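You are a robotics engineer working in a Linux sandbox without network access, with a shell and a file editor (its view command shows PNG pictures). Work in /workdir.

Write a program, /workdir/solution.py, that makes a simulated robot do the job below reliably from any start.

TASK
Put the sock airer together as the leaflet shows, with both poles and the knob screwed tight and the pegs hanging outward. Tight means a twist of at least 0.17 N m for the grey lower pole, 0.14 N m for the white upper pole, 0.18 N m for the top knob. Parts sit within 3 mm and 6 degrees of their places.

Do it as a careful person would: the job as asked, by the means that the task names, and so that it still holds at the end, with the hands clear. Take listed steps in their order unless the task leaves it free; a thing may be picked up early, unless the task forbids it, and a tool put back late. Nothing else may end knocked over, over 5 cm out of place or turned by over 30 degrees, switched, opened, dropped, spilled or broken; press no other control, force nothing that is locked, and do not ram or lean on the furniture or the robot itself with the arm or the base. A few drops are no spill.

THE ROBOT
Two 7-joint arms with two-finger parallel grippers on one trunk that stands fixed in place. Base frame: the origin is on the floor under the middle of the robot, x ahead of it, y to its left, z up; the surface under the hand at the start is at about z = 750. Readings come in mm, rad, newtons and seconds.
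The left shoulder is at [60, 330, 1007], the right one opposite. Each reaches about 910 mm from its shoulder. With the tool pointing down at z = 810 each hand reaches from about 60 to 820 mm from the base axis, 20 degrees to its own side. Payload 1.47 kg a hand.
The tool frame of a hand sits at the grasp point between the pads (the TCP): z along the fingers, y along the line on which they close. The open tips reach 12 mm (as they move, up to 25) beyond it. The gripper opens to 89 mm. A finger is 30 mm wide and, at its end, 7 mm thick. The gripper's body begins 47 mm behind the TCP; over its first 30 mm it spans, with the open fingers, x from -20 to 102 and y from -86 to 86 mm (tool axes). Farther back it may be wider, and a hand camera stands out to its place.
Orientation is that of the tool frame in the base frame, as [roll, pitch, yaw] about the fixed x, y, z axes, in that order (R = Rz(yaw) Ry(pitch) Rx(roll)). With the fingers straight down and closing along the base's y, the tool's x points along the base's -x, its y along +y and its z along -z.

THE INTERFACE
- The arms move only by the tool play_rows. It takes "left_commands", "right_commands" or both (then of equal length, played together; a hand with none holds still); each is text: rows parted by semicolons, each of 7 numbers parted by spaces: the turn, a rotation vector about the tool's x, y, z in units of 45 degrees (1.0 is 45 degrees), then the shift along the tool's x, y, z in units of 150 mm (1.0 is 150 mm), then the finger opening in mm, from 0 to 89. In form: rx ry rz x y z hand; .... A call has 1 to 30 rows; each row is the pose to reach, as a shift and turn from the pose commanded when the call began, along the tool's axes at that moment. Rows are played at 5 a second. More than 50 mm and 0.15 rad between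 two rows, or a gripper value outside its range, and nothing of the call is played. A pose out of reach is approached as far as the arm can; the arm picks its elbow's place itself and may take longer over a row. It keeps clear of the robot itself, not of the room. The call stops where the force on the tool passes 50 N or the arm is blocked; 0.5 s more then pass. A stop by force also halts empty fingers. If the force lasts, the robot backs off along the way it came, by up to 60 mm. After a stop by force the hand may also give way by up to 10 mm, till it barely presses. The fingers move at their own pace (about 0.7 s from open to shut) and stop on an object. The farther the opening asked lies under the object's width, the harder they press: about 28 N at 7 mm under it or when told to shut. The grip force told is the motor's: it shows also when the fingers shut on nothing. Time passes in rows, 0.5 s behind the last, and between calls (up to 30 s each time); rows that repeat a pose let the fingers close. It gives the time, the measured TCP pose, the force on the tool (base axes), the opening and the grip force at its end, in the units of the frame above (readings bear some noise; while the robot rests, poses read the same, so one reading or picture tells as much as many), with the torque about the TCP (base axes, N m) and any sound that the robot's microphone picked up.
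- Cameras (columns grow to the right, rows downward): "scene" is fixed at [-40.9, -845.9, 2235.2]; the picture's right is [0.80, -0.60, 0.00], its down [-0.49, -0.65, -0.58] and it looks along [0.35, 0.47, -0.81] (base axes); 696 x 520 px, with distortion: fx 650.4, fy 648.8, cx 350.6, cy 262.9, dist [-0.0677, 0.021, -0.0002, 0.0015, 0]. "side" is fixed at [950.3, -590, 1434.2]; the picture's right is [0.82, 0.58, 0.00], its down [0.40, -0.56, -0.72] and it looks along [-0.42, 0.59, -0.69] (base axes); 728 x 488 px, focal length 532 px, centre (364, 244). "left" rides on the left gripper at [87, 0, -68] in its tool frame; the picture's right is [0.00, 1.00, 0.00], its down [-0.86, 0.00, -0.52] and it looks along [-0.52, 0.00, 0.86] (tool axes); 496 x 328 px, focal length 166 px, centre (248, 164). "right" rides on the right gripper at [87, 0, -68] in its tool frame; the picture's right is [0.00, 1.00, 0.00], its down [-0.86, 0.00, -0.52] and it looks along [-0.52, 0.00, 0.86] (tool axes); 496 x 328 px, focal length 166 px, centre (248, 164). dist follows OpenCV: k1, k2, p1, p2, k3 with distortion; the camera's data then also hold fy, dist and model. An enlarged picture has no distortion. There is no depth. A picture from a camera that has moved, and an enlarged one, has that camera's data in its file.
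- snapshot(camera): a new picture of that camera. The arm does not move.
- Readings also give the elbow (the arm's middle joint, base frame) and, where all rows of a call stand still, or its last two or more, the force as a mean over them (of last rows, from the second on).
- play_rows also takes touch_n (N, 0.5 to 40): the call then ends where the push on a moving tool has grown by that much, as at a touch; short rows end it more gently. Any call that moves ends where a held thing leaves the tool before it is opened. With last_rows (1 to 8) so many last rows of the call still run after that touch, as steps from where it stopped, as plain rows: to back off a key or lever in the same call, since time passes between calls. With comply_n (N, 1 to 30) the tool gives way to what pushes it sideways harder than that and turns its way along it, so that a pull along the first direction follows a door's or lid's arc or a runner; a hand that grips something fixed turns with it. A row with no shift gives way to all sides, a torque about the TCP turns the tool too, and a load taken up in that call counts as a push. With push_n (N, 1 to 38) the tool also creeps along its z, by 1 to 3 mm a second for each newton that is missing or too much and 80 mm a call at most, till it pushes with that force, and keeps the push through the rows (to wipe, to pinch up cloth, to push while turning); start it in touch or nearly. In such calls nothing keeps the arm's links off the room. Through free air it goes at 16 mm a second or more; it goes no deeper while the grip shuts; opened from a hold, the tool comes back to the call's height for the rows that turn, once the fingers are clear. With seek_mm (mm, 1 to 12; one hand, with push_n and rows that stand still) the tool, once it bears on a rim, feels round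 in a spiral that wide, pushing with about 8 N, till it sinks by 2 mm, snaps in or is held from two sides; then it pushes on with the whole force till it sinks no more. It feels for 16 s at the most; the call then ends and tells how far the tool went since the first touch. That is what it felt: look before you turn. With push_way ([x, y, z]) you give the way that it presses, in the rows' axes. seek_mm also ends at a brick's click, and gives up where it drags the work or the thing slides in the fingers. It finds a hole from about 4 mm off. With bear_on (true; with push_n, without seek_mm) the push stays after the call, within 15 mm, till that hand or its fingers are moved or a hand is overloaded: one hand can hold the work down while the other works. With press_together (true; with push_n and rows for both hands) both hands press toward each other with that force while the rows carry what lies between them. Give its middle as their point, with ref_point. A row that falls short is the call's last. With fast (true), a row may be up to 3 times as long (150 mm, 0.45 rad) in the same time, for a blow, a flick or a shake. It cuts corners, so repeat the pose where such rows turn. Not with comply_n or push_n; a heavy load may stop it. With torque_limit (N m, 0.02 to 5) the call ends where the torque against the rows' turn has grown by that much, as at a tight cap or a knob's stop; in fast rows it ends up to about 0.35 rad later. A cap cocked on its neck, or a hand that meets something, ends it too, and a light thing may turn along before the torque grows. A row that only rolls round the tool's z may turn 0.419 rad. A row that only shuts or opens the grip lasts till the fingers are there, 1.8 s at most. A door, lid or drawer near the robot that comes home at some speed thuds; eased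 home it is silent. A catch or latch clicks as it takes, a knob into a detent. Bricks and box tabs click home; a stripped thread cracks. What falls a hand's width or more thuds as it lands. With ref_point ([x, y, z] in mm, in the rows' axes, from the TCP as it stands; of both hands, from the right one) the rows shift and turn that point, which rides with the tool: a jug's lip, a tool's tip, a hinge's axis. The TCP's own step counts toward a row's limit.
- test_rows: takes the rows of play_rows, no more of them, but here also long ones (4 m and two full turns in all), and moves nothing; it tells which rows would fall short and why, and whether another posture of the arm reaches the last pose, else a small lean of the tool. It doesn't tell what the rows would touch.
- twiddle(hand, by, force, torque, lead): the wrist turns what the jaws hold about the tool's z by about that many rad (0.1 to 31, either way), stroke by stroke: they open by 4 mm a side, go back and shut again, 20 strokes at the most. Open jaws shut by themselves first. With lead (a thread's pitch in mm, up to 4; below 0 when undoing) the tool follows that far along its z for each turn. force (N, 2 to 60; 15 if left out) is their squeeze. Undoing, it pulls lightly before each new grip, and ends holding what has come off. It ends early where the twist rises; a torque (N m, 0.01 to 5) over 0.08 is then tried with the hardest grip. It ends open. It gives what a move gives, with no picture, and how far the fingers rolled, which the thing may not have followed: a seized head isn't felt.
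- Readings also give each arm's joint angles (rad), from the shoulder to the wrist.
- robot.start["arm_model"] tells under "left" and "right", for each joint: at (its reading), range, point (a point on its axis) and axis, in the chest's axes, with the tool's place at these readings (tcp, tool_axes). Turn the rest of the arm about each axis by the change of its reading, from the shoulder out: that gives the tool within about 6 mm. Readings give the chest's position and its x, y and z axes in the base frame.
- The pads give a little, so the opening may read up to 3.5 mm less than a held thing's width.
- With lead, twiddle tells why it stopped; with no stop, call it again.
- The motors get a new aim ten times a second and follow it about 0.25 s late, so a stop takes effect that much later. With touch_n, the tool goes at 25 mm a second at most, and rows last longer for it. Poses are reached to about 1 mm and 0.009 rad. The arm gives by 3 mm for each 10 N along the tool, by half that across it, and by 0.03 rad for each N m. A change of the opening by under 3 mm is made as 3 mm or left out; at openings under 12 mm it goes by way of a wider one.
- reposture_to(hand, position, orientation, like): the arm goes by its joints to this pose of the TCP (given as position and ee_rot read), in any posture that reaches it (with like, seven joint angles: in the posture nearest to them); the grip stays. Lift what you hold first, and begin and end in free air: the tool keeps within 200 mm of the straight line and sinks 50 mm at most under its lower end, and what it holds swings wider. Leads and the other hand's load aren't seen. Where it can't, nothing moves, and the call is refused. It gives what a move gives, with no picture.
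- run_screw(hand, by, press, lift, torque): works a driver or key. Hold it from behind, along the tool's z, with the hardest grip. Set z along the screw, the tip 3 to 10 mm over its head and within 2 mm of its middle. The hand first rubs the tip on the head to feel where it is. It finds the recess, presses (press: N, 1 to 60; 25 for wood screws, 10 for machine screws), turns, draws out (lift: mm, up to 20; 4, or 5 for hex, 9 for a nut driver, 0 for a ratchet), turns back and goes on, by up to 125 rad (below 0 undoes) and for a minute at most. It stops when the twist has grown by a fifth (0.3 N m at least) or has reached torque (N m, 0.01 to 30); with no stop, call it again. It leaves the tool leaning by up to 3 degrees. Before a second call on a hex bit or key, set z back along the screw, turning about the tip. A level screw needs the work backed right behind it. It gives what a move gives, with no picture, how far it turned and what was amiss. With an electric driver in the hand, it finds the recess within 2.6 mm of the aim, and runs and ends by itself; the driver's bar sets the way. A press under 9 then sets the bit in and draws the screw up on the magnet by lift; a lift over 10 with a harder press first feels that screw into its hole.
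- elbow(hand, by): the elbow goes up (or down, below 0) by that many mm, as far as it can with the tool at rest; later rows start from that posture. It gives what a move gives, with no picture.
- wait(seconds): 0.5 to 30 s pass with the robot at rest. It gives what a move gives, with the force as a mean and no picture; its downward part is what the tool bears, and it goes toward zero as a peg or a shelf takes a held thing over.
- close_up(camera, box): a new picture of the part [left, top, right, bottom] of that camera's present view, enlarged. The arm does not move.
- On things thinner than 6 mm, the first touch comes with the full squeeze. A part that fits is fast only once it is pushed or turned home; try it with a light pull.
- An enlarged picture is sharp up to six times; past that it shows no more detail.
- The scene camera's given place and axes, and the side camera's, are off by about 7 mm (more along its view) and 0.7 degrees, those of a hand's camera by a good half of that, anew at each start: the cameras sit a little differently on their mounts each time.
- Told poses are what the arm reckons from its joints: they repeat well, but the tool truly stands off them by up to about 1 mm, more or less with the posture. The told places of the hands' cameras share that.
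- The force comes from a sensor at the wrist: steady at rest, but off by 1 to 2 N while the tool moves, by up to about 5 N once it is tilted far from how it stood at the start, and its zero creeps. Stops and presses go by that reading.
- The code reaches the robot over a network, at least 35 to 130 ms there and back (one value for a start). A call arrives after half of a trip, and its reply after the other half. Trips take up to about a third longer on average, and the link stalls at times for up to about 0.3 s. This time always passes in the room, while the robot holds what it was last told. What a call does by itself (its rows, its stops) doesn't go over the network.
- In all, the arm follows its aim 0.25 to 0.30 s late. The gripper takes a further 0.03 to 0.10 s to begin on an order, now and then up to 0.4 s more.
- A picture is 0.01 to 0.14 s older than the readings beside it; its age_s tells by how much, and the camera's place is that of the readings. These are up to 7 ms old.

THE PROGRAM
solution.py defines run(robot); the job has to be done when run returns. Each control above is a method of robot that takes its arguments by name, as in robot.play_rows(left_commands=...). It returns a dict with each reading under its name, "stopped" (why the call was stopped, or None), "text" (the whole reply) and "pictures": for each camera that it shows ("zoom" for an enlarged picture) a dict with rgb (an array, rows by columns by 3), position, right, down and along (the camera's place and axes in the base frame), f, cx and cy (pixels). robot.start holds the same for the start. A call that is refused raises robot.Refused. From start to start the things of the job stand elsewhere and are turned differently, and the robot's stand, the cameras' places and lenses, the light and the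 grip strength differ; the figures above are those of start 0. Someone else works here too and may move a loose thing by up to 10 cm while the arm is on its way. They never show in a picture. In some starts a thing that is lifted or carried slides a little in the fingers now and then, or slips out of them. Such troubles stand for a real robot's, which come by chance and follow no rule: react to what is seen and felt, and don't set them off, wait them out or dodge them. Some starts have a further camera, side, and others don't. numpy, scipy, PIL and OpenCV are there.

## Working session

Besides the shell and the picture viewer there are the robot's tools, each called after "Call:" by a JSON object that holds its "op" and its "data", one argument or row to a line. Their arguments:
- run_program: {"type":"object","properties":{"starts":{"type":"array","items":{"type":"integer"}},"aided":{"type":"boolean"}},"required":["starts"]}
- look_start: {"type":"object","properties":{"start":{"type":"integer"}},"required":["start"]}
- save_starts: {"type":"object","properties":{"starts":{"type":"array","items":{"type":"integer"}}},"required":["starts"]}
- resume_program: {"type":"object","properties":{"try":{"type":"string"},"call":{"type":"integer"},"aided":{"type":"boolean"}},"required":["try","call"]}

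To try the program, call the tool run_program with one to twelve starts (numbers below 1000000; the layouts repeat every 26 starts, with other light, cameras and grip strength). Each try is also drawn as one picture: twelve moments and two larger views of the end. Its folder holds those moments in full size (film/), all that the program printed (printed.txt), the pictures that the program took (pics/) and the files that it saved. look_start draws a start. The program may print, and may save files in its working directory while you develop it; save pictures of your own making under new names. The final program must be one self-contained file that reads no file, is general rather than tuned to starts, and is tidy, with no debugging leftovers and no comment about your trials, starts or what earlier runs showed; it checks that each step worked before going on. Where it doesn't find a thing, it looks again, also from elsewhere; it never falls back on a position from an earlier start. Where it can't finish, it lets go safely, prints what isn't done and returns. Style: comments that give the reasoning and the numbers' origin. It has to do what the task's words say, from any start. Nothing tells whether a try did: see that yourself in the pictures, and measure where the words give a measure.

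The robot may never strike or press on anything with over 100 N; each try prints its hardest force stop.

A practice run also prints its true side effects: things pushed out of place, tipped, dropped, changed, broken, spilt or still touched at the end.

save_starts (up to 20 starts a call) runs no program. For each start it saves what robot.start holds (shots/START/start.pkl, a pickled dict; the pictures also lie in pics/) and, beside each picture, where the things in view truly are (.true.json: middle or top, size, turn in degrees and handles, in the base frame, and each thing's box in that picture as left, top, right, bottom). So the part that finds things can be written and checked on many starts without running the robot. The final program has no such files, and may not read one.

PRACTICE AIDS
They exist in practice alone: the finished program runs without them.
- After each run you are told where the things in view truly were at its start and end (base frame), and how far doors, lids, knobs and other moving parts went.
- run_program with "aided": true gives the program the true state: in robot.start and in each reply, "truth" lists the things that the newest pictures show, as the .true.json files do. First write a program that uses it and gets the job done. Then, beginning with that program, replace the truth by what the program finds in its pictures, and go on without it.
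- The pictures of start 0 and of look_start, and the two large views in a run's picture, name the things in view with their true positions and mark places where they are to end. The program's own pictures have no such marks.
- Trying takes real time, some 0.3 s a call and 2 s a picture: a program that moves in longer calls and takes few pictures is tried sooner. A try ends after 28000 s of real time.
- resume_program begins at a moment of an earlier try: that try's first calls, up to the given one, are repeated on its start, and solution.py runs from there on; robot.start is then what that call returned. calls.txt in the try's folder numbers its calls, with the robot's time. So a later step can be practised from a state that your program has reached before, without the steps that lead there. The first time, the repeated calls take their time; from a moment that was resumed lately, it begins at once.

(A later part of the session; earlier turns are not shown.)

```bash
cd /workdir && cat src/z_job.py
```

```text
# ----------------------------------------------------------------------------------------
# The job.
# ----------------------------------------------------------------------------------------
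class Step:
    """A step of the leaflet: parts of a shape go down over depth mm onto a base, to their seats
    in the airer's frame. Threaded parts stop short by their thread and are then twisted tight."""

    def __init__(self, shape, base, height, depth, radius=0.0, twist=0.0):
        self.shape, self.base, self.depth, self.twist, self.central = shape, base, depth, twist, not radius
        self.seats = [spin @ shift(radius, 0, height) for spin in SIXTHS[:6 if radius else 1]]


# Each height is that of the parts under it.
STEPS = [Step(DISH, FOOT, 16, 18), Step(LOWER, FOOT, 20, 14, twist=0.17), Step(UPPER, LOWER, 90, 13, twist=0.14),
         Step(HUB, UPPER, 155, 58), Step(ARM, HUB, 175, 26, radius=22), Step(DISC, UPPER, 185, 28),
         Step(KNOB, UPPER, 201, 12, twist=0.18), Step(PEG, ARM, 185, 15, radius=120)]
# An arm droops over the hub's rim till the knob clamps it, and a peg leans by the play in its socket.
DROOP = {ARM: about(18 * X, turn(4 * DEG * Y)), PEG: turn(5 * DEG * Y)}
THREAD = 9.0            # mm, at most, by which a threaded part stands proud before it is turned
TWIST_MARGIN = 0.07     # N m: the wrist's torque reading is off by up to 0.03
LOW = (45, 58, 70)      # degrees off the vertical from which a camera sees under a hovering part
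PASS_COST = 1.5         # what passing a part to the other hand counts, against an awkward grasp


class Job(Handling):
    def __init__(self, robot):
        super().__init__(robot)
        self.seats = {}         # where each fitted part belongs
        self.pending = None     # the part that is on the airer, but not yet seen to sit or not yet tight
        self.last_hold = None   # the hand and the grasp with which that was put on
        self.landings = 0       # how often the present part has landed on a rim
        self.mishaps = Trouble, robot.Refused

    # -- getting ready --
    def survey(self):
        self.loose = []
        first = self.first_look()
        self.calibrate()
        self.seats[self.fitted[0]] = np.eye(4)
        views = {hand: self.overviews(hand) for hand in self.hands}
        self.fixtures[1:] = self.find_fixtures(sum(views.values(), first))
        for hand, shapes in zip(self.hands, ((DISH, HUB, DISC, KNOB, LOWER, UPPER), (ARM, PEG))):
            self.take_stock(hand, shapes, views[hand])
            if shapes := list(filter(self.missing, shapes)):
                self.take_stock(hand, shapes, self.overviews(hand, -90))
        self.fixtures = [body for body in self.fixtures if body.shape is not UNSURVEYED]
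        self.look_closer()

    def site(self):
        """Where the foot is best drawn to: both hands have to reach over the whole airer, whose
        arms should not roof over the parts that are needed after them."""
        now = self.airer.T[:3, 3]
        front = self.rack.T[0, 3] + TABLE_CORNER[0] + 90      # its rim 15 mm from the table's edge
        later = [body.middle[:2] for body in self.loose if body.shape in (DISC, KNOB, PEG)]

        def cost(spot):
            far = sum(max(0, norm(spot[:2] - hand.shoulder[:2]) - 530) for hand in self.hands)
            return far + 2 * max([0] + [210 - norm(spot[:2] - part) for part in later]) + 0.2 * norm(spot - now)

        spots = lattice((front, now[1] - 60, TABLE_Z), (max(front, now[0]), now[1] + 60, TABLE_Z), 10).reshape(-1, 3)
        for spot in sorted([now, *spots], key=cost):
            way = [Body(FOOT, pose(place)) for place in np.linspace(spot, now, 6, endpoint=False)]
            if spot is now or all(foot.gap(body, 15) > 12 for foot in way for body in self.fixtures + self.loose):
                return spot

    def draw_foot(self):
        """Slides the foot to its site. It is too heavy to lift; a pad pushes its stud, which lies
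        loosely between the fingers, so that the hand may lean for reach."""
        for _ in range(3):
            foot, way = self.fitted[0], self.site() - self.airer.T[:3, 3]
            note("DRAW", way)  #DEV
            if norm(way) < 25:
                return
            hands = self.hands[::1 if foot.middle[1] > 0 else -1]
            for lean, hand, k in itertools.product((0, 0.17, 0.3), hands, (1, -1)):
                approach = apply(turn(lean * unit(cross(foot.middle - hand.shoulder, Z))), -Z)
                T = frame_zy(apply(foot.world, (20 + 18 * lean) * Z) - tip_of(20) * approach, approach, k * way)
                access = self.access(hand, T, 12, [-HOVER * approach, way, way / 2], foot)
                if access:
                    break
            else:
                raise Trouble("the foot is out of reach")
            self.reach(hand, T @ shift(z=-HOVER), 20, access[1])
            before = foot.middle
            if self.refit_airer(hand.look(before, 85)) and norm(foot.middle - before) < 4:
                if not hand.line(T, 4, touch_n=TOUCH):
                    hand.line(pose(way + 14 * unit(way)) @ T, 5, touch_n=25)    # 6 mm of play, and the arm gives 8
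                    if hand.force @ unit(way) < -4:                             # the foot drags with about 10 N
                        self.airer.T = shift(*(hand.T - T)[:2, 3] - 6 * unit(way)[:2]) @ self.airer.T
                    hand.line(pose(-5 * unit(way)) @ hand.T)
                hand.line(hand.T @ shift(z=-HOVER), 10)
            self.find_airer()
        raise Trouble("the foot does not follow the hand")

    # -- fetching a part --
    def free_seats(self, step):
        return [seat for seat in step.seats if not any(self.seats[body] is seat for body in self.fitted)]

    def fitting(self, hand, grasp, step, margin=0):
        """A free seat that the hand reaches with that grasp while the other can watch: the seat,
        the tool's pose there, the opening and the joints above it; or None. A grasp that is only
        planned needs a margin (mm), as the part will not sit just so in the fingers.

        The loose hub tips under two arms on one side, so they are kept in balance; else they go on
        from the left, so as not to roof over the rack. Pegs go on from the right, since those
        that are passed to the left hand find the seats on the left easiest.
        """
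        options = [(seat, self.airer.T @ seat @ spin @ grasp.T)
                   for seat in self.free_seats(step) * grasp.final for spin in spins_of(step.shape)]

        def cost(option):
            outward = apply(self.airer.T, option[0][:3, 3]) - hand.shoulder
            load = sum((self.seats[body] for body in self.fitted if body.shape is ARM), option[0])[:2, 0]
            order = {PEG: outward[1] / 15, ARM: 20 * (norm(load) > 1.1) - norm(outward) / 30}.get(step.shape, 0)
            return angle(option[1][:2, 0], outward[:2]) / 2 - 3 * option[1][:2, 2] @ unit(outward[:2]) + order

        for seat, T in sorted(options, key=cost):
            ways = [(step.depth + 30) * Z, -HOVER * T[:3, 2]]
            # Lining up may lean the tool by 3 degrees, which moves the wrist by 14 mm.
            if all(hand.chain.may_reach(pose(way) @ T, 14 + 6 * margin) for way in ways):
                if access := self.access(hand, T, grasp.width, ways, need=margin - 0.5):
                    with hand.supposed(access[1]), hand.other.supposed(hand.other.home_joints):
                        watched = step.shape is not PEG or any(
                            q is not hand.other.q for _, q in self.viewpoints(hand.other, self.mouth(step, seat), leans=LOW))
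                    if watched:
                        return seat, T, *access
        return None

    def planner(self, step):
        """Gives plan(hand, grasp, passes): the next move on the way from that grasp to a seat
        with just so many passes from hand to hand, or None."""
        firm = sorted(grasps_of(step.shape), key=lambda grasp: grasp.cost + angle(grasp.T[:3, 2], -Z) * grasp.final)
        firm = [grasp for grasp in firm if grasp.cost < (0.7 if step.shape is PEG else 1.25)]

        @functools.cache
        def plan(hand, grasp, passes):
            if not passes:
                return self.fitting(hand, grasp, step, margin=1)
            for taken in firm:
                if norm(taken.pads - grasp.pads) > 25 * (step.shape is PEG) and plan(hand.other, taken, passes - 1):
                    for spin in spins_of(step.shape)[::2]:
                        if meeting := self.meeting(hand, grasp, taken.spun(spin)):
                            return taken.spun(spin), *meeting
            return None

        return plan

    def take(self, step, plan):
        """Picks up the part of that step that is easiest to bring to a seat."""
        if not any(body.shape is step.shape for body in self.loose):
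            self.search(step.shape)
        parts = sorted((body for body in self.loose if body.shape is step.shape),
                       key=lambda body: norm(body.middle - self.airer.T[:3, 3]))
        for body in parts:
            options = [(cost + PASS_COST * passes, passes, *pick) for cost, *pick in self.picks(body) for passes in range(4)]
            accesses = {}
            for _, passes, hand, grasp, T in sorted(options, key=lambda option: option[0]):
                if passes or grasp.final:
                    if id(T) not in accesses:
                        accesses[id(T)] = self.access(hand, T, grasp.width, [-HOVER * T[:3, 2], HOVER * Z], body)
                    # For want of a plan with up to two passes, the part is taken to be set down in the open.
                    if (accesses[id(T)] and (passes == 3 or plan(hand, grasp, passes))
                            and self.route(hand, T @ shift(z=-HOVER), accesses[id(T)][1], False)):
                        return self.pick(hand, body, grasp, T, *accesses[id(T)])
            note("no grasp", body, len(accesses), sum(map(bool, accesses.values())))  #DEV
        if not any(self.drag_out(body) for body in parts if body.shape in (PEG, DISC) or abs(body.world[2, 2]) < 0.5):
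            self.misses.clear()
        for body in parts:
            self.lose(body)
        raise Trouble(f"there is no getting at the {step.shape.name}")

    def fetch(self, step):
        """Gets a part of that step into a hand that can fit it; gives the hand and the fitting."""
        if not self.held:
            self.take(step, self.planner(step))
        for _ in range(4):
            hand, plan = self.left if self.left.held else self.right, self.planner(step)
            grasp = Grasp(inv(hand.held.T), hand.width, final=hand.grasp.final)
            if fitting := self.fitting(hand, grasp, step):
                return hand, *fitting
            passing = plan(hand, grasp, 1) or plan(hand, grasp, 2)
            if not passing:
                break
            self.hand_over(hand, *passing)
        self.set_down(self.left if self.left.held else self.right)
        raise Trouble(f"the {step.shape.name} cannot be fitted as it is held")

    # -- fitting it --
    def mouth(self, step, seat):
        """The top of what a part goes down over."""
        return apply(self.airer.T @ seat, step.depth * Z)

    def base_of(self, step, seat):
        return min((body for body in self.fitted if body.shape is step.base),
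                   key=lambda body: norm(body.middle - apply(self.airer.T, seat[:3, 3])))

    def place_of(self, step, seat, body):
        """Where a part belongs, going by its base as that was measured. A round part keeps its turn."""
        base = self.base_of(step, seat)
        place = base.world @ inv(self.seats[base]) @ seat
        if not step.central:
            return place
        return pose(place[:3, 3]) @ swing(body.world[:3, 2], place[:3, 2]) @ pose(R=body.world[:3, :3])

    def line_up(self, hand, step, seat):
        """Measures the held part and its base in the same pictures, so that the errors of the
        arms' readings cancel, and gives the tool's pose with the part seated."""
        body, base = hand.held, self.base_of(step, seat)
        point, radius = self.mouth(step, seat), max(55, body.shape.radius + 10)
        but = [body, *self.fitted] * (body.shape is not PEG)        # only a post is small enough to be hidden
        views = hand.look(point, radius) or hand.look()
        for enough in (LIKELY, DOUBTFUL):
            views += self.look_round(hand.other, point, radius, 2, but=but, seen=views, leans=LOW)
            found = self.refit_airer(views)
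            if found and self.measure(body, views) > enough:
                break
        else:
            hand.line(shift(z=HOVER) @ hand.aim, 10)
            if not found:
                self.find_airer()
            raise Trouble(f"the {body.shape.name if found else 'airer'} is not where it was")
        if base.shape is ARM:       # it has 2 degrees of play in its slot
            starts = [base.T @ turn(way) for way in (0 * Z, 0.02 * Z, -0.02 * Z, 0.02 * Y, -0.02 * Y)]
            self.measure(base, views, starts, (0.005, 0.02, 0.03, 0.5, 0.2, 0.3))
        free = {view.station: STATION_SLACK for view in views[1:]}
        free |= {body: (0.1, 3) if views[1:] else (0.005, 0.3), self.airer: (1e-4, 1e-4, 0.02, 2, 2, 0.5),
                 base: (0.002 if step.central else 0.015, 0.3)}
        near = [other for other in self.fitted if other is base or other.distance(point[None], 99)[0] < 60]
        fit([body, *near], views, free, (2, 1.5, 1, 0.7, 0.7), self.fitted)
        note("lined up", len(views), body.quality, hand.grasp.T @ body.T, "base", base.quality, inv(self.seats[base]) @ base.T, self.airer.T[2, 3])  #DEV
        return self.place_of(step, seat, body) @ inv(body.T)

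    def lift_off(self, hand, step, T, why):
        hand.line(shift(z=T[2, 3] + step.depth + 20 - hand.T[2, 3]) @ hand.T, 4, touch_n=12)
        raise Trouble(f"the {step.shape.name} {why}")

    def insert(self, hand, step, T):
        """Lowers the held part to T by feel. If it lands on a rim, it feels round for the way in; but
        rubbing would turn the wheel, so an arm or a peg is lifted, to be lined up anew."""
        def proud():
            return hand.T[2, 3] - T[2, 3] - THREAD * bool(step.twist)

        # From the third attempt on, the aim goes round by the golden angle, as far out as a part has play.
        aside = apply(turn(2.4 * self.landings * Z), 0.9 * (self.landings > 1) * X)
        hand.trim(pose(aside + (step.depth + 3) * Z) @ T, step=3, touch_n=TOUCH)
        hand.line(shift(z=-9) @ hand.aim, 1, touch_n=3) or hand.line(shift(z=4 - step.depth) @ hand.aim, 2, touch_n=4)
        note("proud", (hand.T - T)[:3, 3], hand.force)  #DEV
        if proud() > 2.5 and step.central:
            hand.play([hand.aim] * 2, push_n=6, seek_mm=2.5, push_way=(-hand.T[2, :3]).tolist())
            note("proud after seek", (hand.T - T)[:3, 3])  #DEV
        if proud() > 2.8 or hand.width < EMPTY:
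            self.landings += 1
            self.lift_off(hand, step, T, "does not go down")
        # What is let go under pressure jumps.
        hand.line(shift(z=max(T[2, 3], hand.T[2, 3]) - hand.aim[2, 3]) @ hand.aim)
        if not step.central:        # held far from its mouth, it may have swung up instead of going down
            body, before = hand.held, hand.held.T
            self.measure(body, self.glance(body.middle, body.shape.radius + 15), [before])
            note("down", body.quality, body.seen, inv(before) @ body.T)  #DEV
            if body.quality < 0.45 or not close(before, body.T, 3.5, 0.1):
                self.landings, body.T = self.landings + 1, before
                self.lift_off(hand, step, T, "has shifted in the fingers")

    def sits(self, step, body, proud):
        """Whether a part is seen in its place, at most proud mm over it. In doubt, a hand looks from more sides."""
        seat, others = self.seats[body], self.fitted
        point, radius = apply(self.place_of(step, seat, body), body.shape.middle), max(55, body.shape.radius + 15)
        hand = min(self.hands, key=lambda hand: norm(hand.T[:3, 3] - point))
        views = self.glance(point, radius)
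        for again in (False, True):
            if again:
                views += self.look_round(hand, point, radius, 2, but=self.fitted, seen=views, leans=(45, 58))
            self.fitted = [other for other in others if other is not body]
            found = self.refit_airer(views, [body])
            self.fitted, place = others, self.place_of(step, seat, body)
            starts = [shift(z=z) @ place @ DROOP.get(body.shape, np.eye(4)) @ shake
                      for shake in shakes_of(body.shape)[:1 + 8 * (again or body.shape is HUB)] for z in (0, 5, 10, step.depth)]
            self.measure(body, views, [inv(self.airer.T) @ T for T in starts])
            off = inv(self.place_of(step, seat, body)) @ body.world
            note("INSPECT", body, len(views), off, "z %.1f" % body.T[2, 3])  #DEV
            # No part has more than 1 mm of play: one that has missed stands aside by its stud's width.
            if (body.quality > (DOUBTFUL if again else LIKELY) and off[2, 3] < proud and norm(off[:2, 3]) < 5
                    and norm(turn_of(off)) < (6 if body.shape is PEG else 9) * DEG):
                return True
        if body.quality > DOUBTFUL:
            return False
        body.T = seat
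        self.lose(body) if found else self.find_airer()
        raise Trouble(f"the {step.shape.name} is not to be seen in its place")

    def take_back(self, step, body):
        """Takes a badly seated part off again. It is eased straight first: cocked, it would lift its base along."""
        hand, grasp = self.last_hold
        T, seated = body.world @ grasp.T, self.place_of(step, self.seats[body], body) @ grasp.T
        access = self.access(hand, T, grasp.width, [-HOVER * T[:3, 2]], body, need=0)
        if not access:
            raise Trouble(f"the {body.shape.name} sits badly and is out of reach")
        self.reach(hand, T @ shift(z=-HOVER), *access)
        self.close_on(hand, T, grasp, body)
        self.fitted.remove(body)
        hand.line(seated, 1, touch_n=4)
        self.lift_off(hand, step, seated, "does not sit in its place")

    def put_on(self, step):
        hand, seat, T, opening, q = self.fetch(step)
        body = hand.held
        note("FIT", hand.side, step.shape.name, seat[:3, 3], T)  #DEV
        self.travel(hand, shift(z=step.depth + 30) @ T, q)
        try:
            for _ in range(3):
                if hand.line(shift(z=step.depth + 9) @ T, 5, touch_n=TOUCH):
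                    hand.line(shift(z=8) @ hand.T)
                guess, T = T, self.line_up(hand, step, seat)
                if close(guess, T, 6, 0.1):
                    break
            self.insert(hand, step, T)
        except Trouble:
            if hand.width > EMPTY:      # else the part has slipped out, and may have fallen into its seat
                raise
        self.pending, self.seats[body], self.last_hold = body, seat, (hand, Grasp(inv(body.T), hand.width, final=True))
        self.fitted.append(body)
        self.let_go(hand, opening, self.airer)

    def tighten(self, step, body):
        """Screws a part down from straight above till the twist is reached, and sees that it is down."""
        grasp = grasps_of(step.shape)[0]
        axis = apply(body.world, grasp.pads)
        options = [(hand, shift(*axis[:2], body.world[2, 3]) @ spin @ grasp.T)
                   for hand in sorted(self.hands, key=lambda hand: norm(hand.T[:3, 3] - axis))
                   for spin in sorted(spins_of(step.shape), key=lambda spin: -(spin @ grasp.T)[0, 0])]
        for hand, T in options:
            if access := self.access(hand, T, grasp.width, [HOVER * Z], body, need=0.5):
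                break
        else:
            raise Trouble(f"the {step.shape.name} is out of reach")
        if step.shape is KNOB:      # the arms may swing round with it
            self.go_home(hand.other)
        self.reach(hand, shift(z=HOVER) @ T, *access)
        tight, stopped = False, hand.line(T, 4, touch_n=TOUCH)
        for _ in range(4):
            if not stopped:
                reply = hand.call("twiddle", hand=hand.side, by=18, force=20, torque=step.twist + TWIST_MARGIN, lead=1.25)
                tight = "rose to the torque" in reply["text"]
                stopped = reply["stopped"] or "stopped:" in reply["text"]
        self.let_go(hand, access[0])
        if not self.sits(step, body, 2.5) or not tight:
            raise Trouble(f"the {step.shape.name} is not screwed tight")
        for part in self.fitted:        # all are clamped now
            part.T = self.seats[part]

    def fit_part(self, step):
        if self.pending not in self.fitted:
            self.put_on(step)
        body = self.pending
        if not self.sits(step, body, 3.5 + THREAD * bool(step.twist)):
            self.take_back(step, body)
        if step.twist:
            self.tighten(step, body)
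        if body.shape is HUB:       # the airer's frame turns with its slots
            self.airer.T = pose(self.airer.T[:3, 3]) @ turn(heading(body.world) * Z)
        if step.central:
            body.T = self.seats[body]
        self.pending, self.landings = None, 0

    # -- the whole --
    def recover(self):
        """After trouble: sees what the hands still hold, and how, and looks for what has gone missing."""
        for hand in self.hands:
            if hand.held:
                hand.fingers(0)
                if hand.width < EMPTY:
                    self.lose(hand.held)
                else:
                    self.check_held(hand)
        while self.last_seen and not self.held:
            self.look_for(*self.last_seen.pop(), 125)
            self.look_closer()

    def persist(self, action, *arguments, attempts=16):
        for attempt in range(attempts):
            try:
                if attempt:
                    self.recover()
                return action(*arguments)
            except self.mishaps:
                note("TROUBLE", sys.exc_info()[1])  #DEV
                if attempt == attempts - 1:
                    raise

    def assemble(self):
        self.persist(self.survey)
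        checkpoint(self, "survey")  #DEV
        self.persist(self.draw_foot)
        self.build()

    def build(self):
        for step in STEPS:
            while self.free_seats(step):
                checkpoint(self, step.shape.name[:4] + str(len(self.free_seats(step))))  #DEV
                self.persist(self.fit_part, step)
        # A push of 2 N on an arm's end may have undone a thread. The knob's twist passes through all three.
        checkpoint(self, "last")  #DEV
        self.pending = next(body for body in self.fitted if body.shape is KNOB)
        self.persist(self.fit_part, next(step for step in STEPS if step.shape is KNOB))
        checkpoint(self, "end")  #DEV

    def leave(self):
        """Sets down what the hands still hold, and takes them clear."""
        for hand in sorted(self.hands, key=lambda hand: not hand.held):
            with contextlib.suppress(*self.mishaps):
                if hand.held:
                    self.set_down(hand)
                self.go_home(hand)


def run(robot):
    job = Job(robot)
    globals()["_SCENE"] = job  #DEV
    try:
        job.assemble()
        print("The airer is put together.")
    except (Impasse, *job.mishaps) as mishap:
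        left = [f"{len(job.free_seats(step))} x {step.shape.name}" for step in STEPS if job.free_seats(step)]
        print(f"Not done: {mishap}. Still to fit: {', '.join(left) or 'nothing'}. The threads have not had their last check.")
    finally:
        job.leave()
```

```bash
cd /workdir && for s in 5 10; do echo "=== $s"; grep -n "CHAOS\|TROUBLE\|SAVED\|stopped by force\|Not done" runs/018_start$s/log.txt | sed -E 's/ +/ /g' | cut -c1-150 | head -70; done
```

```text
=== 5
114:[140 154 58 p48] === SAVED survey
134:[159 217 59 p52] === SAVED dish1
184:[208 283 64 p61] === SAVED grey1
249:[270 456 66 p70] === SAVED whit1
308:[326 526 72 p81] TROUBLE the white pole is not screwed tight
325:[342 647 73 p85] === SAVED hub1
368:[382 702 75 p92] === SAVED arm6
418:[430 764 77 p101] === SAVED arm5
470:[480 827 79 p110] === SAVED arm4
521:[529 884 81 p119] === SAVED arm3
542:[547 909 82 p121] CHAOS drop <arm [ 594.1 -200.3 909.2] tilt0.1 yaw-87.3 q0.93>
545:[549 911 82 p121] TROUBLE the right hand was stopped on its way: the held thing left the tool
605:[608 984 89 p133] === SAVED arm2
647:[648 1036 92 p142] === SAVED arm1
665:[663 1059 93 p144] CHAOS drop <arm [ 625.2 -151.2 947.4] tilt0.5 yaw-96.6 q0.94>
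668:[665 1061 93 p144] TROUBLE the right hand was stopped on its way: the held thing left the tool
712:[708 1162 149 p152] TROUBLE the arm cannot be fitted as it is held
747:[743 1263 196 p160] TROUBLE the arm cannot be fitted as it is held
833:[831 1408 238 p178] === SAVED lock1
852:[847 1429 239 p180] CHAOS drop <lock disc [445.7 123.3 936.8] tilt0.2 yaw-0.1 q0.88>
855:[849 1432 239 p180] TROUBLE the left hand was stopped on its way: the held thing left the tool
903:[895 1491 246 p190] === SAVED knob1
920:[909 1510 247 p192] CHAOS drop <knob [555.5 161.2 829.9] tilt2.3 yaw-0.1 q0.76>
923:[911 1512 247 p192] TROUBLE the left hand was stopped on its way: the held thing left the tool
990:[975 1743 254 p203] === SAVED peg6
1067:[1053 1844 261 p218] === SAVED peg5
1081:[1064 1860 262 p219] TROUBLE the fingers shut to 0.0 mm at the peg
1133:[1118 1936 269 p230] TROUBLE the peg does not go down
1160:[1143 1963 271 p234] TROUBLE the peg does not go down
1189:[1170 1996 273 p238] TROUBLE the peg does not go down
1195:[1174 2001 273 p239] TROUBLE the right hand was stopped on its way: stopped (right hand): the held thing left the tool; the commanded pose is now
1200:[1177 2005 274 p239] TROUBLE the right hand was stopped on its way: stopped (right hand): the force on the tool passed its limit at 50 N (the rea
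1287:[1261 2143 304 p252] TROUBLE the airer is not where it was
1323:[1301 2220 328 p264] TROUBLE the airer is not where it was
1364:[1347 2305 360 p278] TROUBLE the airer is not where it was
1395:[1381 2361 382 p287] TROUBLE the airer is not where it was
1445:[1429 2431 399 p297] TROUBLE the peg is not to be seen in its place
1515:[1504 2552 424 p313] TROUBLE the airer is not where it was
1551:[1543 2614 437 p322] TROUBLE the airer is not where it was
1577:[1567 2650 443 p326] TROUBLE the peg does not go down
1611:[1600 2691 451 p333] TROUBLE the peg does not go down
1646:[1634 2733 459 p340] TROUBLE the peg does not go down
=== 10
129:[166 201 79 p59] === SAVED survey
151:[187 255 80 p63] === SAVED dish1
190:[223 300 82 p70] === SAVED grey1
244:[274 460 84 p79] === SAVED whit1
304:[331 530 91 p90] TROUBLE the white pole is not screwed tight
323:[348 656 91 p93] === SAVED hub1
377:[398 727 93 p100] === SAVED arm6
434:[453 797 97 p109] === SAVED arm5
483:[500 856 101 p118] === SAVED arm4
533:[548 917 104 p127] === SAVED arm3
586:[599 980 108 p136] === SAVED arm2
633:[644 1042 113 p145] === SAVED arm1
651:[659 1064 114 p147] CHAOS drop <arm [568.1 -81.1 985.3] tilt0.9 yaw-126.0 q0.90>
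654:[661 1066 114 p147] TROUBLE the right hand was stopped on its way: the held thing left the tool
728:[736 1199 176 p165] === SAVED lock1
776:[781 1267 189 p172] === SAVED knob1
833:[834 1493 202 p180] === SAVED peg6
889:[888 1564 207 p189] === SAVED peg5
907:[903 1585 208 p191] CHAOS drop <peg [ 515.2 -334.1 904. ] tilt76.6 yaw87.4 q0.86>
910:[905 1587 208 p191] TROUBLE the right hand was stopped on its way: the held thing left the tool
985:[979 1688 214 p206] === SAVED peg4
1047:[1042 1777 227 p217] TROUBLE the peg does not go down
1078:[1071 1813 229 p221] TROUBLE the peg does not go down
1101:[1092 1836 230 p225] TROUBLE the peg does not go down
1124:[1113 1856 232 p229] TROUBLE the peg does not go down
1141:[1128 1873 233 p233] TROUBLE the peg does not go down
1164:[1149 1894 234 p237] TROUBLE the peg does not go down
1189:[1172 1917 236 p241] TROUBLE the peg does not go down
1212:[1193 1939 237 p245] TROUBLE the peg does not go down
1237:[1216 1962 239 p249] TROUBLE the peg does not go down
1260:[1237 1983 240 p253] TROUBLE the peg does not go down
1285:[1260 2006 241 p257] TROUBLE the peg does not go down
1308:[1281 2026 242 p261] TROUBLE the peg does not go down
1327:[1298 2045 244 p265] TROUBLE the peg does not go down
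1350:[1319 2065 245 p269] TROUBLE the peg does not go down
1375:[1342 2088 246 p273] TROUBLE the peg does not go down
1398:[1363 2110 247 p277] TROUBLE the peg does not go down
```

```bash
cd /workdir && cat src/g_survey.py src/h_handle.py
```

```text
# ----------------------------------------------------------------------------------------
# Finding things.
# ----------------------------------------------------------------------------------------
FLAT = (1e-4, 1e-4, 0.1, 10, 10, 0.4)       # how a thing that stands on the table is free to move
FINE = (6, 4, 3, 2, 1.5, 1, 0.7)            # mm within which edges are looked for, round by round
# Shares of a shape's edges that are found: about 0.9 where it is, under 0.5 where it is not.
SURE, LIKELY, DOUBTFUL = 0.88, 0.7, 0.55


def white_balance(rgb):
    """Gains that turn the table grey: it makes up most of the pixels that are nearly so."""
    pixels = rgb[40:200, 100:400].reshape(-1, 3).astype(float) + 1
    pixels = pixels[(pixels.min(1) > 0.72 * pixels.max(1)) & (pixels.mean(1) > min(60, np.median(pixels)))]
    return 1 / np.median(pixels / pixels.mean(1)[:, None], 0) if len(pixels) else 1.0


def find_flat(shape, views, low, high, yaws=(0,), step=6.0):
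    """The likeliest place of a thing that stands on the table, between low and high (x, y)."""
    def best(starts, reaches):
        return max((Body(shape, T) for T in starts), key=lambda body: fit([body], views, {body: FLAT}, reaches))

    lies = [shift(z=TABLE_Z) @ turn(yaw * DEG * Z) for yaw in yaws]
    rough = best([T for _, T in sweep(shape, lies, views, low, high, (), step, most=3)], (12, 9, 6, 4, 3, 2))
    return best([pose(6 * way) @ rough.T for way in (0 * X, X, -X, Y, -Y)], (4, 3, 2, 1.5))     # a shadow's edge may have caught it


def lies_of(shape, fallen):
    """How a part may rest, upright or fallen, at a height halfway between the table's and a board's."""
    turns = [turn(fallen * np.pi * X)] * (shape is not ARM)
    if fallen and shape not in (DISH, DISC):
        sides = [turn(np.pi / 2 * X)] + [turn(-np.pi / 2 * X), turn(10 * DEG * Y)] * (shape is ARM)     # the last, on its hook
        turns += [turn(yaw * DEG * Z) @ side for yaw in range(0, 360, 12) for side in sides]
    return [shift(z=TABLE_Z + BOARD_THICK / 2 - Body(shape, T).lowest) @ T for T in (T @ pose(-shape.middle) for T in turns)]


def shakes_of(shape):
    """Changes of pose from which a fit is begun anew, in case it has settled on the wrong edges."""
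    yaws = {HUB: range(0, 60, 10), PEG: (0, 30, -30, 60, -60)}.get(shape, [0])
    spins = [about(shape.middle, turn(yaw * DEG * Z)) for yaw in yaws]
    return spins + [T for way in (Z, -Z, X, -X, Y, -Y) for T in (about(shape.middle, turn(8 / shape.radius * way)), pose(5 * way))]


def arm_by_its_ends(T, views, others):
    """An arm's bar fits much as well rolled over, end for end or slid along. Of these poses, gives that
    in which its hook and its post stand out most, and its twin with the two exchanged."""
    middle, along, across = np.array([50, 0, 4.9]), T[:3, 0], unit(cross(Z, T[:3, 0]))
    slides = np.outer(np.arange(-30, 31, 1.5), along)
    turns = [frame_zy(apply(T, middle), cross(along, across), across) @ turn(yaw * DEG * Z) @ turn(roll * DEG * X) @ pose(-middle)
             for yaw in (0, 180) for roll in range(0, 360, 30)]
    scores = np.array([contrast(ARM_ENDS, turned, views, others, 2, slides[:, None]) for turned in turns])
    i, j = np.unravel_index(scores.argmax(), scores.shape)
    return [pose(slides[j]) @ turns[i] @ about(middle, turn(over * Y)) for over in (0, np.pi)]


class Survey(Scene):
    def measure(self, body, views, starts=None, slack=None):
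        """Fits one body, from as many of the starts as it takes, and gives the fit's quality.
        Of fits that are about equally good, that from the earliest start counts.

        Views from a single station hardly tell depth, so there the body stays near its start.
        """
        slack = slack or ((0.15, 5) if len({view.station for view in views}) > 1 else (0.005, 0.3))
        others = [other for other in self.things + self.held
                  if other is not body and norm(other.middle - body.middle) < other.shape.radius + 200]
        results = []
        for body.T in starts or [body.T @ shake for shake in shakes_of(body.shape)]:
            results.append((fit([body], views, {body: slack}, FINE, others), body.T))
            if body.quality > SURE + 0.06 * (body.shape is HUB):        # its outline fits at any turn
                break
        best = max(quality for quality, _ in results)
        body.quality, body.T = next(result for result in results if result[0] > best - (0.04 if body.shape is not HUB else 1e-6))
        return body.quality

    def measure_flat(self, body, views):
        """Fits a loose part by sliding and turning it as it lies, and gives the fit's quality."""
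        ground = Frame(pose(body.middle))
        body.ride_on(ground)
        rise = 0.1 if views[1:] else STATION_SLACK[1]       # a lone station cannot drift, so the part does instead
        fit([body], views, {ground: (0.005, 0.005, 0.1, 10, 10, rise)}, FINE, self.things)
        body.ride_on(None)
        return body.quality

    def lay_down(self, body, views):
        """Takes a part into the list of loose ones. Its height, which pictures tell least well, is
        evened to what it lies on."""
        under = body.corners * (1, 1, 0) + (TABLE_Z + BOARD_THICK / 2) * Z
        boarded = np.minimum(self.board.distance(under), self.rack.distance(under)) < 0
        drop = min(body.lowest - TABLE_Z - BOARD_THICK * boarded, key=abs)
        if abs(drop) < 6 and not (body.shape is ARM and body.T[2, 2] > 0.9):
            body.T = shift(z=-drop) @ body.T
            self.measure_flat(body, views)
        self.loose.append(body)
        note("found", body)  #DEV

    def overviews(self, hand, aside=0.0):
        """Views over one hand's half of the table from three places, each with enlarged tiles."""
        views, y = [], (self.board.T[1, 3] + self.rack.T[1, 3]) / 2 - 30
        for x, out, z, lean in ((470, 130, 1100, 14), (620, 280, 1080, 0), (450, 400, 1100, 14)):
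            if wide := self.overview(hand, (x - abs(aside) / 2, y + hand.sign * (out + aside), z), lean):
                views += sum((hand.look((x, y + hand.sign * (270 + aside), TABLE_Z), 135) for x in (470, 700)), wide)
        return views

    def find_fixtures(self, views):
        """Finds the leaflet behind the foot, the board on its left and the rack on its right, in wide views."""
        y = self.airer.T[1, 3]
        left, right = ([view for view in views if view.mount is hand.mount and view.f < 1.2 * FOCAL] for hand in self.hands)
        leaflet = find_flat(LEAFLET, left[:2] + right[:2], (650, y - 250), (1000, y + 250), range(-32, 33, 4))
        self.board = find_flat(BOARD, left, (420, y + 150), (750, y + 450), range(-12, 13, 3))
        self.rack = find_flat(RACK, right, (420, y - 350), (750, y - 80), range(-12, 13, 3))
        note(leaflet, self.board, self.rack)  #DEV
        return [leaflet, self.board, self.rack, Body(TROLLEY, pose(self.board.T[:3, 3])), Body(LAUNDRY, pose(self.rack.T[:3, 3]))]

    def first_look(self):
        """Finds the foot, and roughly the fixtures, in one view of each hand; gives the views."""
        views, self.fixtures = [], [Body(UNSURVEYED, shift(z=TABLE_Z))]
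        for hand in self.hands:
            hand.line(shift(z=max(0, 1090 - hand.T[2, 3])) @ hand.T)
            self.go_home(hand)
        for hand in self.hands:
            if not (wide := self.overview(hand, (480, 140 * hand.sign, 1120), 22)):
                raise Trouble(f"the {hand.side} hand does not get over the table")
            hand.gains = hand.gains * white_balance(wide[0].rgb)
            views += hand.look()
        self.airer.T = pose(find_flat(FOOT, views, (400, -300), (850, 300), step=5).T[:3, 3])
        self.fitted = [Body(FOOT, np.eye(4), self.airer)]
        self.fixtures += self.find_fixtures(views)
        return views

    def calibrate(self):
        """Finds how the cameras sit on the hands, from views of the foot and of the fingertips."""
        foot, views, tips = self.fitted[0], [], []
        for hand in self.hands:
            for roll, bearing, lean in ((0, 180, 42), (-100, 130, 35), (-50, 180, 8), (30, 110, 42), (110, 190, 25)):
                for less in (1, 0.7, 0.4):
                    slant = (35 + less * (lean - 35)) * DEG     # 280 mm up, the fingers clear the poles
                    T = gaze(foot.middle, 280 / np.cos(slant), np.pi + hand.sign * less * (bearing - 180) * DEG,
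                             slant, hand.sign * roll * less * DEG)
                    if self.visit(hand, T, hand.chain.posture(T, swivels=[0.0]), 12):
                        views += hand.look(foot.middle, 85) + hand.look(foot.middle, 20)
                        break
            self.overview(hand, foot.middle + (-170, 0, 290), 0)
            for opening, sides in ((30, [0]), (WIDE_OPEN, [-47, 47])):
                hand.fingers(opening)
                seen = [view for y in sides for view in hand.look(apply(hand.T, (0, y, tip_of(opening) - 14)), 26)]
                for view in seen:
                    view.own, view.station = [], Frame(shift(1e4 * (1 + len(tips))))
                    tips.append(Body(fingertips(hand.width), view.station.T))
                views += seen
        free = {hand.mount: (0.005, 2.5) for hand in self.hands} | {self.airer: (1e-4, 1e-4, 1e-4, 10, 10, 0.3)}
        free |= {view.station: STATION_SLACK for view in views if view.own}
        fit([foot, *tips], views, free, (10, 8, 6, 4, 3, 2, 1.5, 1, 1, 0.7))
        note("calibrated", len(views), foot, [round(float(b.quality), 2) for b in tips], *[inv(CAMERA_MOUNT) @ h.mount.T for h in self.hands])  #DEV

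    def missing(self, shape):
        return (6 if shape in (ARM, PEG) else 1) - sum(body.shape is shape for body in self.loose + self.fitted + self.held)

    def racked_arm(self, x, views):
        """The best fit of an arm in the rack's notch at x, in which it may have swung and slid."""
        arm = Body(ARM, self.rack.T @ shift(x, 50.5, 27.7 + TABLE_Z - self.rack.T[2, 3]) @ turn(-90 * DEG * Z))
        near = best_views(views, arm.corners)
        for changes in ([about(17 * X, turn(yaw * DEG * Z)) for yaw in (0, 4, -4, 8, -8)], map(shift, (0, 4, -4, 9, -9))):
            arm = max((Body(ARM, arm.T @ change) for change in changes), key=lambda arm: self.measure_flat(arm, near))
        return arm

    def guesses(self, shape, views, low, high, fallen):
        """Fits of a shape wherever the views suggest it between low and high (x, y)."""
        if shape is PEG:
            return [] if fallen else find_tinted(PEG, views, low, high, self.things, self.missing(PEG) + 1)
        if shape is ARM and not fallen:
            return [self.racked_arm(x, views) for x in range(-125, 126, 50)]
        lies, parts = lies_of(shape, fallen), self.loose + self.fitted
        places = sweep(shape, lies, views, low, high, parts, most=10 if fallen else 4)
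        for base, height in ((self.rack, 24), (self.fitted[0], 15)) if fallen else ():      # on the rails, or in the dish
            raised = [shift(z=height) @ T for T in lies + lies_of(shape, False)]
            places += sweep(shape, raised, views, *np.clip([base.corners.min(0)[:2], base.corners.max(0)[:2]], low, high), parts)
        bodies = [Body(shape, T) for _, T in places]
        for body in bodies:
            self.measure(body, best_views(views, body.corners), [body.T])
        bodies = sorted(bodies, key=lambda body: -body.quality)[:6]
        for body in bodies:
            near = best_views(views, body.corners)
            self.measure(body, near)
            if shape is ARM:
                self.measure(body, near, arm_by_its_ends(body.T, near, parts))
        return bodies

    def plausible(self, body, views):
        """Whether a fit is good, rests on something, and is neither a known part nor a fold of the laundry."""
        parts, spot = self.loose + self.fitted, np.array([[*body.middle[:2], TABLE_Z + 10]])
        # Wood grain and shadows can give a plain shape most of its edges, but not its contrast as well.
        clear = body.shape is PEG or body.quality + contrast(body.shape, body.T, best_views(views, body.corners), parts)[0] > 1.1
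        return (body.quality > DOUBTFUL and clear and body.lowest > TABLE_Z - 6 and self.gap([body], self.things, 9) < 8
                and all(other.distance(body.middle[None])[0] > 1 and body.gap(other, 1) > -3.5 for other in parts)
                and all(room.distance(spot)[0] > 0 for room in self.fixtures if room.shape is LAUNDRY))

    def find(self, shape, views, low, high):
        """Adds the parts of a shape that the views show between low and high (x, y) to the loose ones.
        Unless it is sure of them standing, it tries them fallen as well, which takes far longer."""
        wide, low = max(high - low) > 100, np.maximum(low, self.rack.T[:2, 3] + TABLE_CORNER - (15, 60))
        standing, fallen = self.guesses(shape, views, low, high, False), []
        sure = LIKELY if shape is ARM else 0.8      # a round part on its head fits fairly well upright
        if sum(body.quality > sure and self.plausible(body, views) for body in standing) < self.missing(shape):
            fallen = self.guesses(shape, views, low, high, True)
        for body in sorted(standing + fallen, key=lambda body: 0.05 * (body in fallen) - body.quality):
            if self.missing(shape) and self.plausible(body, views):
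                self.lay_down(body, best_views(views, body.corners))
                if wide and (body.quality < LIKELY or body in fallen):
                    self.unsure.append(body)

    def take_stock(self, hand, shapes, views):
        """Looks for parts in the overviews of one hand's half of the table."""
        middle = (self.board if hand is self.left else self.rack).middle[:2]
        for shape in shapes if views else ():
            self.find(shape, views, middle - (230, 310), middle + (340, 310))

    def look_for(self, shape, spot, span):
        """Looks for a part within span of a spot, from three sides."""
        spot = np.array([*spot[:2], TABLE_Z + 15])
        views = self.look_round(self.hands_for(spot)[0], spot, span + shape.radius, 3, 190 + span, spread=40)
        if len(views) > 1 and self.missing(shape):
            self.find(shape, views, spot[:2] - span, spot[:2] + span)

    def look_closer(self):
        """Looks again at parts that, seen from afar, might as well lie another way round."""
        while self.unsure:
            body = self.unsure.pop()
            if body in self.loose:
                self.loose.remove(body)
                self.look_for(body.shape, body.middle, 35)

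    def search(self, shape):
        """Looks for a part all over the table, then again from elsewhere, and at last close up, patch by patch."""
        def found():
            self.look_closer()
            return any(body.shape is shape for body in self.loose)

        order = -1 if shape in (ARM, PEG) else 1        # those come from the right
        for aside, hand in itertools.product((0, -90), self.hands[::order]):
< truncated lines 239-322 >
...are in spares:
            opening = min(WIDE_OPEN, round(width + 2 * spare))
            movers = [Body(gripper(opening), T @ shift(z=-back)) for back in (0, 10, 25, HOVER)]
            if self.gap(movers, obstacles + [part] * bool(part and not touching), 3, need) >= need:
                q = hand.chain.posture(*[pose(way) @ T for way in ways], T)
                if q is None or min(self.limb_gap(hand, joints, False) for joints in (q, hand.chain.solve(T, q))) < 2:
                    return None
                return opening, q
        return None

    def reach(self, hand, T, opening, q):
        """Travels to T with that opening, by way of home if the fingers have no room for it where they are."""
        if self.gap([Body(gripper(opening), hand.T)], self.obstacles(hand)) < 5:
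            self.go_home(hand)
        hand.fingers(opening)
        self.travel(hand, T, q)

    def untried(self, T):
        return not any(close(T, other, 8, 0.25) for other in self.misses)

    def picks(self, body, spare=10):
        """The ways worth trying to take a part where it lies: cost, hand, grasp and tool pose."""
        skews = (0, 0.2, -0.2, 0.4, -0.4) if body.shape in (ARM, PEG) else (0,)     # it rolls that far as the pads shut on it
        for grasp, spin in itertools.product(grasps_of(body.shape), spins_of(body.shape)):
            square = body.world @ spin @ grasp.T
            for skew, hand in itertools.product(skews, self.hands) if square[2, 2] < -0.55 else ():
                T = shift(z=11 * abs(skew)) @ square @ about(tip_of(grasp.width) * Z, turn(skew * X))
                outward = T[:3, 3] - hand.shoulder
                if hand.chain.may_reach(T, spare) and (not skew or grasp.width < 15) and self.untried(T):
                    awkward = angle(T[:3, 2], -Z) + 0.1 * angle(T[:2, 0], outward[:2]) ** 2 + 8 * abs(skew)
                    yield grasp.cost + awkward + max(0, -hand.sign * T[1, 3]) / 100, hand, grasp, T

    def close_on(self, hand, T, grasp, body):
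        """Goes the last way to T by feel and shuts the fingers; backs off if the part is not between them."""
        opening, began = hand.opening, T @ shift(z=5 - HOVER)
        stopped = hand.line(began, touch_n=TOUCH) or hand.line(T, 4, touch_n=TOUCH)
        if stopped and apart(hand.T, T)[0] < 3:     # the tips have met what the part lies on
            stopped = hand.line(hand.T @ shift(z=-1))
        if not stopped:
            hand.fingers(0)
        if stopped or not max(EMPTY, grasp.width - 5) < hand.width < grasp.width + 6:
            width = hand.width
            hand.fingers(opening)
            hand.line(began, 10)
            self.misses.append(T)
            raise Trouble(f"the fingers {'met something' if stopped else f'shut to {width} mm'} at the {body.shape.name}")
        body.ride_on(hand)
        hand.held, hand.grasp = body, grasp

    def pick(self, hand, body, grasp, T, opening, q):
        note("PICK", hand.side, body, "w", grasp.width, "cost", grasp.cost, grasp.final, T, opening)  #DEV
        self.reach(hand, T @ shift(z=-HOVER), opening, q)
        # It may have been moved meanwhile. Its height is known, so one picture tells where it is.
        relative = inv(body.T) @ T
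        quality = self.measure_flat(body, hand.look(body.middle, body.shape.radius + 5))
        moved = (body.T @ relative - T)[:3, 3]
        note("hover", quality, moved)  #DEV
        try:
            if quality < DOUBTFUL or norm(moved) > 5:
                self.misses.append(T)
                raise Trouble(f"the {body.shape.name} is not where it was")
            self.close_on(hand, body.T @ relative if body.shape in (ARM, PEG) else pose(moved) @ T, grasp, body)
        except Trouble:
            self.lose(body)
            raise
        self.loose.remove(body)
        # The pads centre and square what they shut on.
        planned = min((inv(spin @ grasp.T) for spin in spins_of(body.shape)), key=lambda T: apart(T, body.T)[1])
        starts = [planned, body.T]
        stopped = hand.line(shift(z=15) @ hand.aim, 3, touch_n=12) or hand.line(shift(z=HOVER - 15) @ hand.aim, 10)
        if stopped:
            raise Trouble(f"lifting the {body.shape.name} was stopped: {stopped}")
        self.check_held(hand, starts)

    def ways_out(self, body):
        """The free ways for a part to slide that give the fingers more room, the best first."""
        others = [other for other in self.bodies if other is not body]
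        picks = [pick for pick in sorted(self.picks(body, -120), key=lambda pick: pick[0])
                 if Body(gripper(round(pick[2].width), False), pick[3]).lowest > body.lowest][:160:4]

        def free(way):
            path = [Body(body.shape, pose(step + 4 * Z) @ body.world) for step in steps_of(way)]
            inward = self.edge_distance(body.middle + way) >= min(25, self.edge_distance(body.middle))
            return inward and self.gap(path, others, 1) >= 0

        def gain(way):
            hands = [Body(gripper(min(WIDE_OPEN, round(grasp.width + 14))), pose(way + 3 * Z) @ T)
                     for _, hand, grasp, T in picks if hand.chain.may_reach(pose(way + HOVER * Z) @ T, 10)]
            return 6 * np.sqrt(sum(self.gap([hand], others, 5, 3) > 3 for hand in hands)) - norm(way) / 20

        ways = [far * (self.rack.T @ turn(yaw * DEG * Z))[:3, 0]
                for far in (20, 35, 55, 80, 120, 170, 230) for yaw in range(0, 360, 30)]
        gains = [(gain(way), way) for way in filter(free, ways)]
        return [way for gain, way in sorted(gains, key=lambda pair: -pair[0]) if gain > -2]

    def drags(self, body):
        """The ways worth trying to slide a part with the shut fingertips: hand, tool pose, way, and whether
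        they push it from behind or, for want of room, draw it along under them. Pushed at an end, it at
        least swings out. The hand may lean toward its shoulder for reach, or another way for room."""
        middle = np.array((17, 0, -9) if body.shape is PEG else body.shape.middle)      # a peg, by its clip
        size, ways = body.shape.high - body.shape.low, self.ways_out(body)
        for behind, share in ((True, 0), (True, 0.4), (True, -0.4), (False, 0)):
            point = apply(body.world, middle + share * size * (size == size.max()))
            top = point + 99 * Z * max(0, 1 - body.entry(point + 99 * Z, point[None], 0)[0])
            for way, hand in itertools.product([way for way in ways if not share or norm(way) < 40][:20], self.hands_for(top)):
                inward, away, along = (cross(Z, unit(toward * (1, 1, 0)))
                                       for toward in (hand.shoulder - top, top - self.airer.T[:3, 3], way))
                leans = (0 * Z, 0.3 * inward, 0.6 * inward, 0.6 * away, 0.3 * along, 0.3 * (along + inward))
                for lean, yaw in itertools.product(leans, (90, -90, 0, 45, -45)):
                    T = pose(top) @ turn(lean) @ turn(yaw * DEG * Z) @ DOWN @ shift(z=-tip_of(0))
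                    if hand.chain.may_reach(T):
                        tips = Body(gripper(0, False), shift(z=top[2] - (4.5 if behind else 1) - Body(gripper(0), T).lowest) @ T)
                        while behind and tips.gap(body, 3) < 2:
                            tips.T = pose(-3 * unit(way)) @ tips.T
                        if self.untried(tips.T):
                            yield hand, tips.T, way + 4 * behind * unit(way), behind

    def drag_out(self, body):
        """Slides a part that the fingers cannot get round into the open, and tells whether there was a way to."""
        for hand, T, way, behind in self.drags(body):
            access = self.access(hand, T, 0, [-HOVER * T[:3, 2], way], body, spares=[0], touching=not behind)
            if access and self.route(hand, T @ shift(z=-HOVER), access[1], False):
                note("DRAG", hand.side, body, way, T, behind)  #DEV
                self.misses.append(T)
                self.reach(hand, T @ shift(z=-HOVER), *access)
                stopped = hand.line(T @ shift(z=0 if behind else -4), 4, touch_n=TOUCH)
                unloaded = hand.force[2]
                while not (behind or stopped) and hand.force[2] < unloaded + 4:     # till the tips press with 4 N
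                    stopped = hand.line(shift(z=-1) @ hand.aim) or hand.T[2, 3] < T[2, 3] - 4
                if not stopped:
                    hand.line(pose(way) @ hand.aim, 3, touch_n=10)
                hand.line(hand.T @ shift(z=-HOVER), 10)
                return True
        return False

    def check_held(self, hand, starts=()):
        """Measures how a part sits in the fingers. The hand's own camera sees the plane in which
        it may slide edge-on, so it can only confirm; if it does not, the other hand has to look."""
        body = hand.held
        before, starts = body.T, [*starts, body.T]
        views = hand.look(body.middle, body.shape.radius + 8)
        if self.measure(body, views, starts) < LIKELY:
            body.T, shown = before, shift(440, 40 * hand.sign, 1060 + body.shape.radius / 2) @ DOWN
            self.visit(hand, shown, hand.chain.posture(shown), 15)
            middle, views = apply(hand.T, tip_of(hand.width) * Z), hand.look(body.middle, body.shape.radius + 8)
            views += self.look_round(hand.other, middle, 1.6 * body.shape.radius, 2, 280, [body], views, leans=(50, 70))
            starts += [starts[0] @ shake for shake in shakes_of(body.shape)]
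            if body.shape.tint in ("orange", "teal", "blue"):
                starts += [inv(hand.T) @ T for _, T in carve(body.shape, views, middle, 0.7 * body.shape.radius, self.things)]
            pivots = [about(tip_of(hand.width) * Z, turn(a * DEG * Y)) @ before for a in (25, -25, 45, -45, 70, -70)]
            self.measure(body, views, starts + pivots)
        note("held", body.quality, len(views), inv(before) @ body.T)  #DEV
        if not confirmed(body, before):
            body.T = before
            self.set_down(hand)
            raise Trouble(f"how the {body.shape.name} sits in the fingers is not to be seen")

    def let_go(self, hand, opening, carrier=None):
        """Opens the fingers, by a little first so as not to flick the part, and backs off."""
        if hand.held and hand.held.carrier is hand:
            hand.held.ride_on(carrier)
        hand.held = None
        hand.fingers(min(opening, hand.width + 8))
        hand.aim = hand.T
        hand.fingers(opening)
        hand.line(hand.aim @ shift(z=-HOVER), 10)

    def meeting(self, giver, given, taken):
        """Where the part is best passed on, above the airer's top: its pose, and each arm's joints; or None."""
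        taker = giver.other
        if norm(given.pads - taken.pads) < 15 or any(
                Body(gripper(min(WIDE_OPEN, round(given.width + more))), given.T).gap(
                    Body(gripper(min(WIDE_OPEN, round(taken.width + 20 - more))), taken.T), 5) < 4 for more in (0, 20)):
            return None
        middle = (given.pads + taken.pads) / 2
        facing = swing(given.T[:3, 2] - taken.T[:3, 2], -giver.sign * Y) @ pose(-middle)
        x, y = self.airer.T[:2, 3]
        poses = [shift(x + 20, y / 2 + aside, 1050) @ turn(yaw * DEG * Z) @ turn(roll * DEG * Y) @ facing
                 for aside in (-90, 0) for yaw in (0, 25, -25) for roll in range(0, 360, 30)]
        ahead = unit(0.4 * X - Z)
        for P in sorted(poses, key=lambda P: -round(apply(P, middle + given.T[:3, 2] + taken.T[:3, 2]) @ ahead - apply(P, middle) @ ahead, 1))[:36]:
            A, B = P @ given.T, P @ taken.T
            qa = giver.chain.posture(A, A @ shift(z=-HOVER))
            qb = None if qa is None else taker.chain.posture(B @ shift(z=-HOVER), B, B @ shift(z=-3 * HOVER))
            if qb is not None and self.untried(B @ shift(z=-HOVER)):
                limbs = giver.chain.limbs(qa)[:, None] - taker.chain.limbs(taker.chain.solve(B, qb))
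                hands = [Body(gripper(WIDE_OPEN), T) for T in (A, B)]
                if min((norm(limbs) - LIMB_RADII - LIMB_RADII[:, None]).min(), self.gap(hands, self.bodies),
                       self.limb_gap(giver, qa, False), self.limb_gap(taker, qb, False)) > 20:
                    return P, qa, qb
        return None

    def hand_over(self, giver, taken, P, qa, qb):
        body, taker = giver.held, giver.other
        note("PASS", giver.side, body.shape.name, "to w", taken.width, taken.T, taken.final, P)  #DEV
        if self.hand_gap(giver, qa, 25) < 25:
            self.go_home(taker)
        A, B, before = P @ inv(body.T), P @ taken.T @ shift(z=-HOVER), body.T
        self.travel(giver, A, qa)
        self.reach(taker, B, min(WIDE_OPEN, round(taken.width + 20)), qb)
        if not (close(giver.T, A, 10, 0.1) or self.follow(giver, self.route(giver, A, qa, detours=80))):    # it has made way
            self.misses.append(B)
            raise Trouble("the hands are in each other's way")
        self.measure(body, self.glance(body.middle, body.shape.radius + 5))
        note("passing", body.quality, inv(before) @ body.T)  #DEV
        if not confirmed(body, before) or apart(before, body.T)[1] > 0.35:
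            raise Trouble(f"the {body.shape.name} has shifted in the fingers")
        self.close_on(taker, body.world @ taken.T, taken, body)
        self.let_go(giver, giver.width + 20)
        body.T = inv(taken.T)
        self.check_held(taker)

    def set_down(self, hand):
        """Lowers what the hand holds onto a free spot, upright if it can stand, and lets go."""
        body = hand.held
        tools = [turn(yaw * DEG * Z) @ DOWN for yaw in range(-90, 91, 45)]
        upright = [spin @ inv(body.T) for spin in spins_of(body.shape)[::2]] * (body.shape not in (ARM, PEG))
        spots = lattice(self.rack.T[:2, 3] - (130, 160), self.board.T[:2, 3] + (130, 260), 20).reshape(-1, 2)
        spots = spots[np.argsort(norm(spots - hand.home[:2, 3] - (130, 0)))]
        for group, spot in itertools.product((upright, tools), spots):
            around = circle(12) * (body.shape.radius + 5) + (*spot, TABLE_Z)
            under, over = (np.min([other.distance(around + z * Z) for other in self.bodies], 0) for z in (4, 14))
            if over.min() < 5 or under.min() < 0 <= under.max():
                continue
            for tool in group:
                placed = Body(body.shape, tool @ body.T)
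                T = shift(*spot - placed.middle[:2], TABLE_Z + BOARD_THICK * (under.min() < 0) + 4 - placed.lowest) @ tool
                if access := self.access(hand, T, hand.width, [HOVER * Z, -HOVER * T[:3, 2]]):
                    note("SET DOWN", hand.side, body.shape.name, T)  #DEV
                    self.travel(hand, shift(z=HOVER) @ T, access[1])
                    hand.line(shift(z=-30) @ T, 2, touch_n=4)
                    self.let_go(hand, access[0])
                    return self.lose(body)
        raise Trouble(f"there is no room to set the {body.shape.name} down")
```

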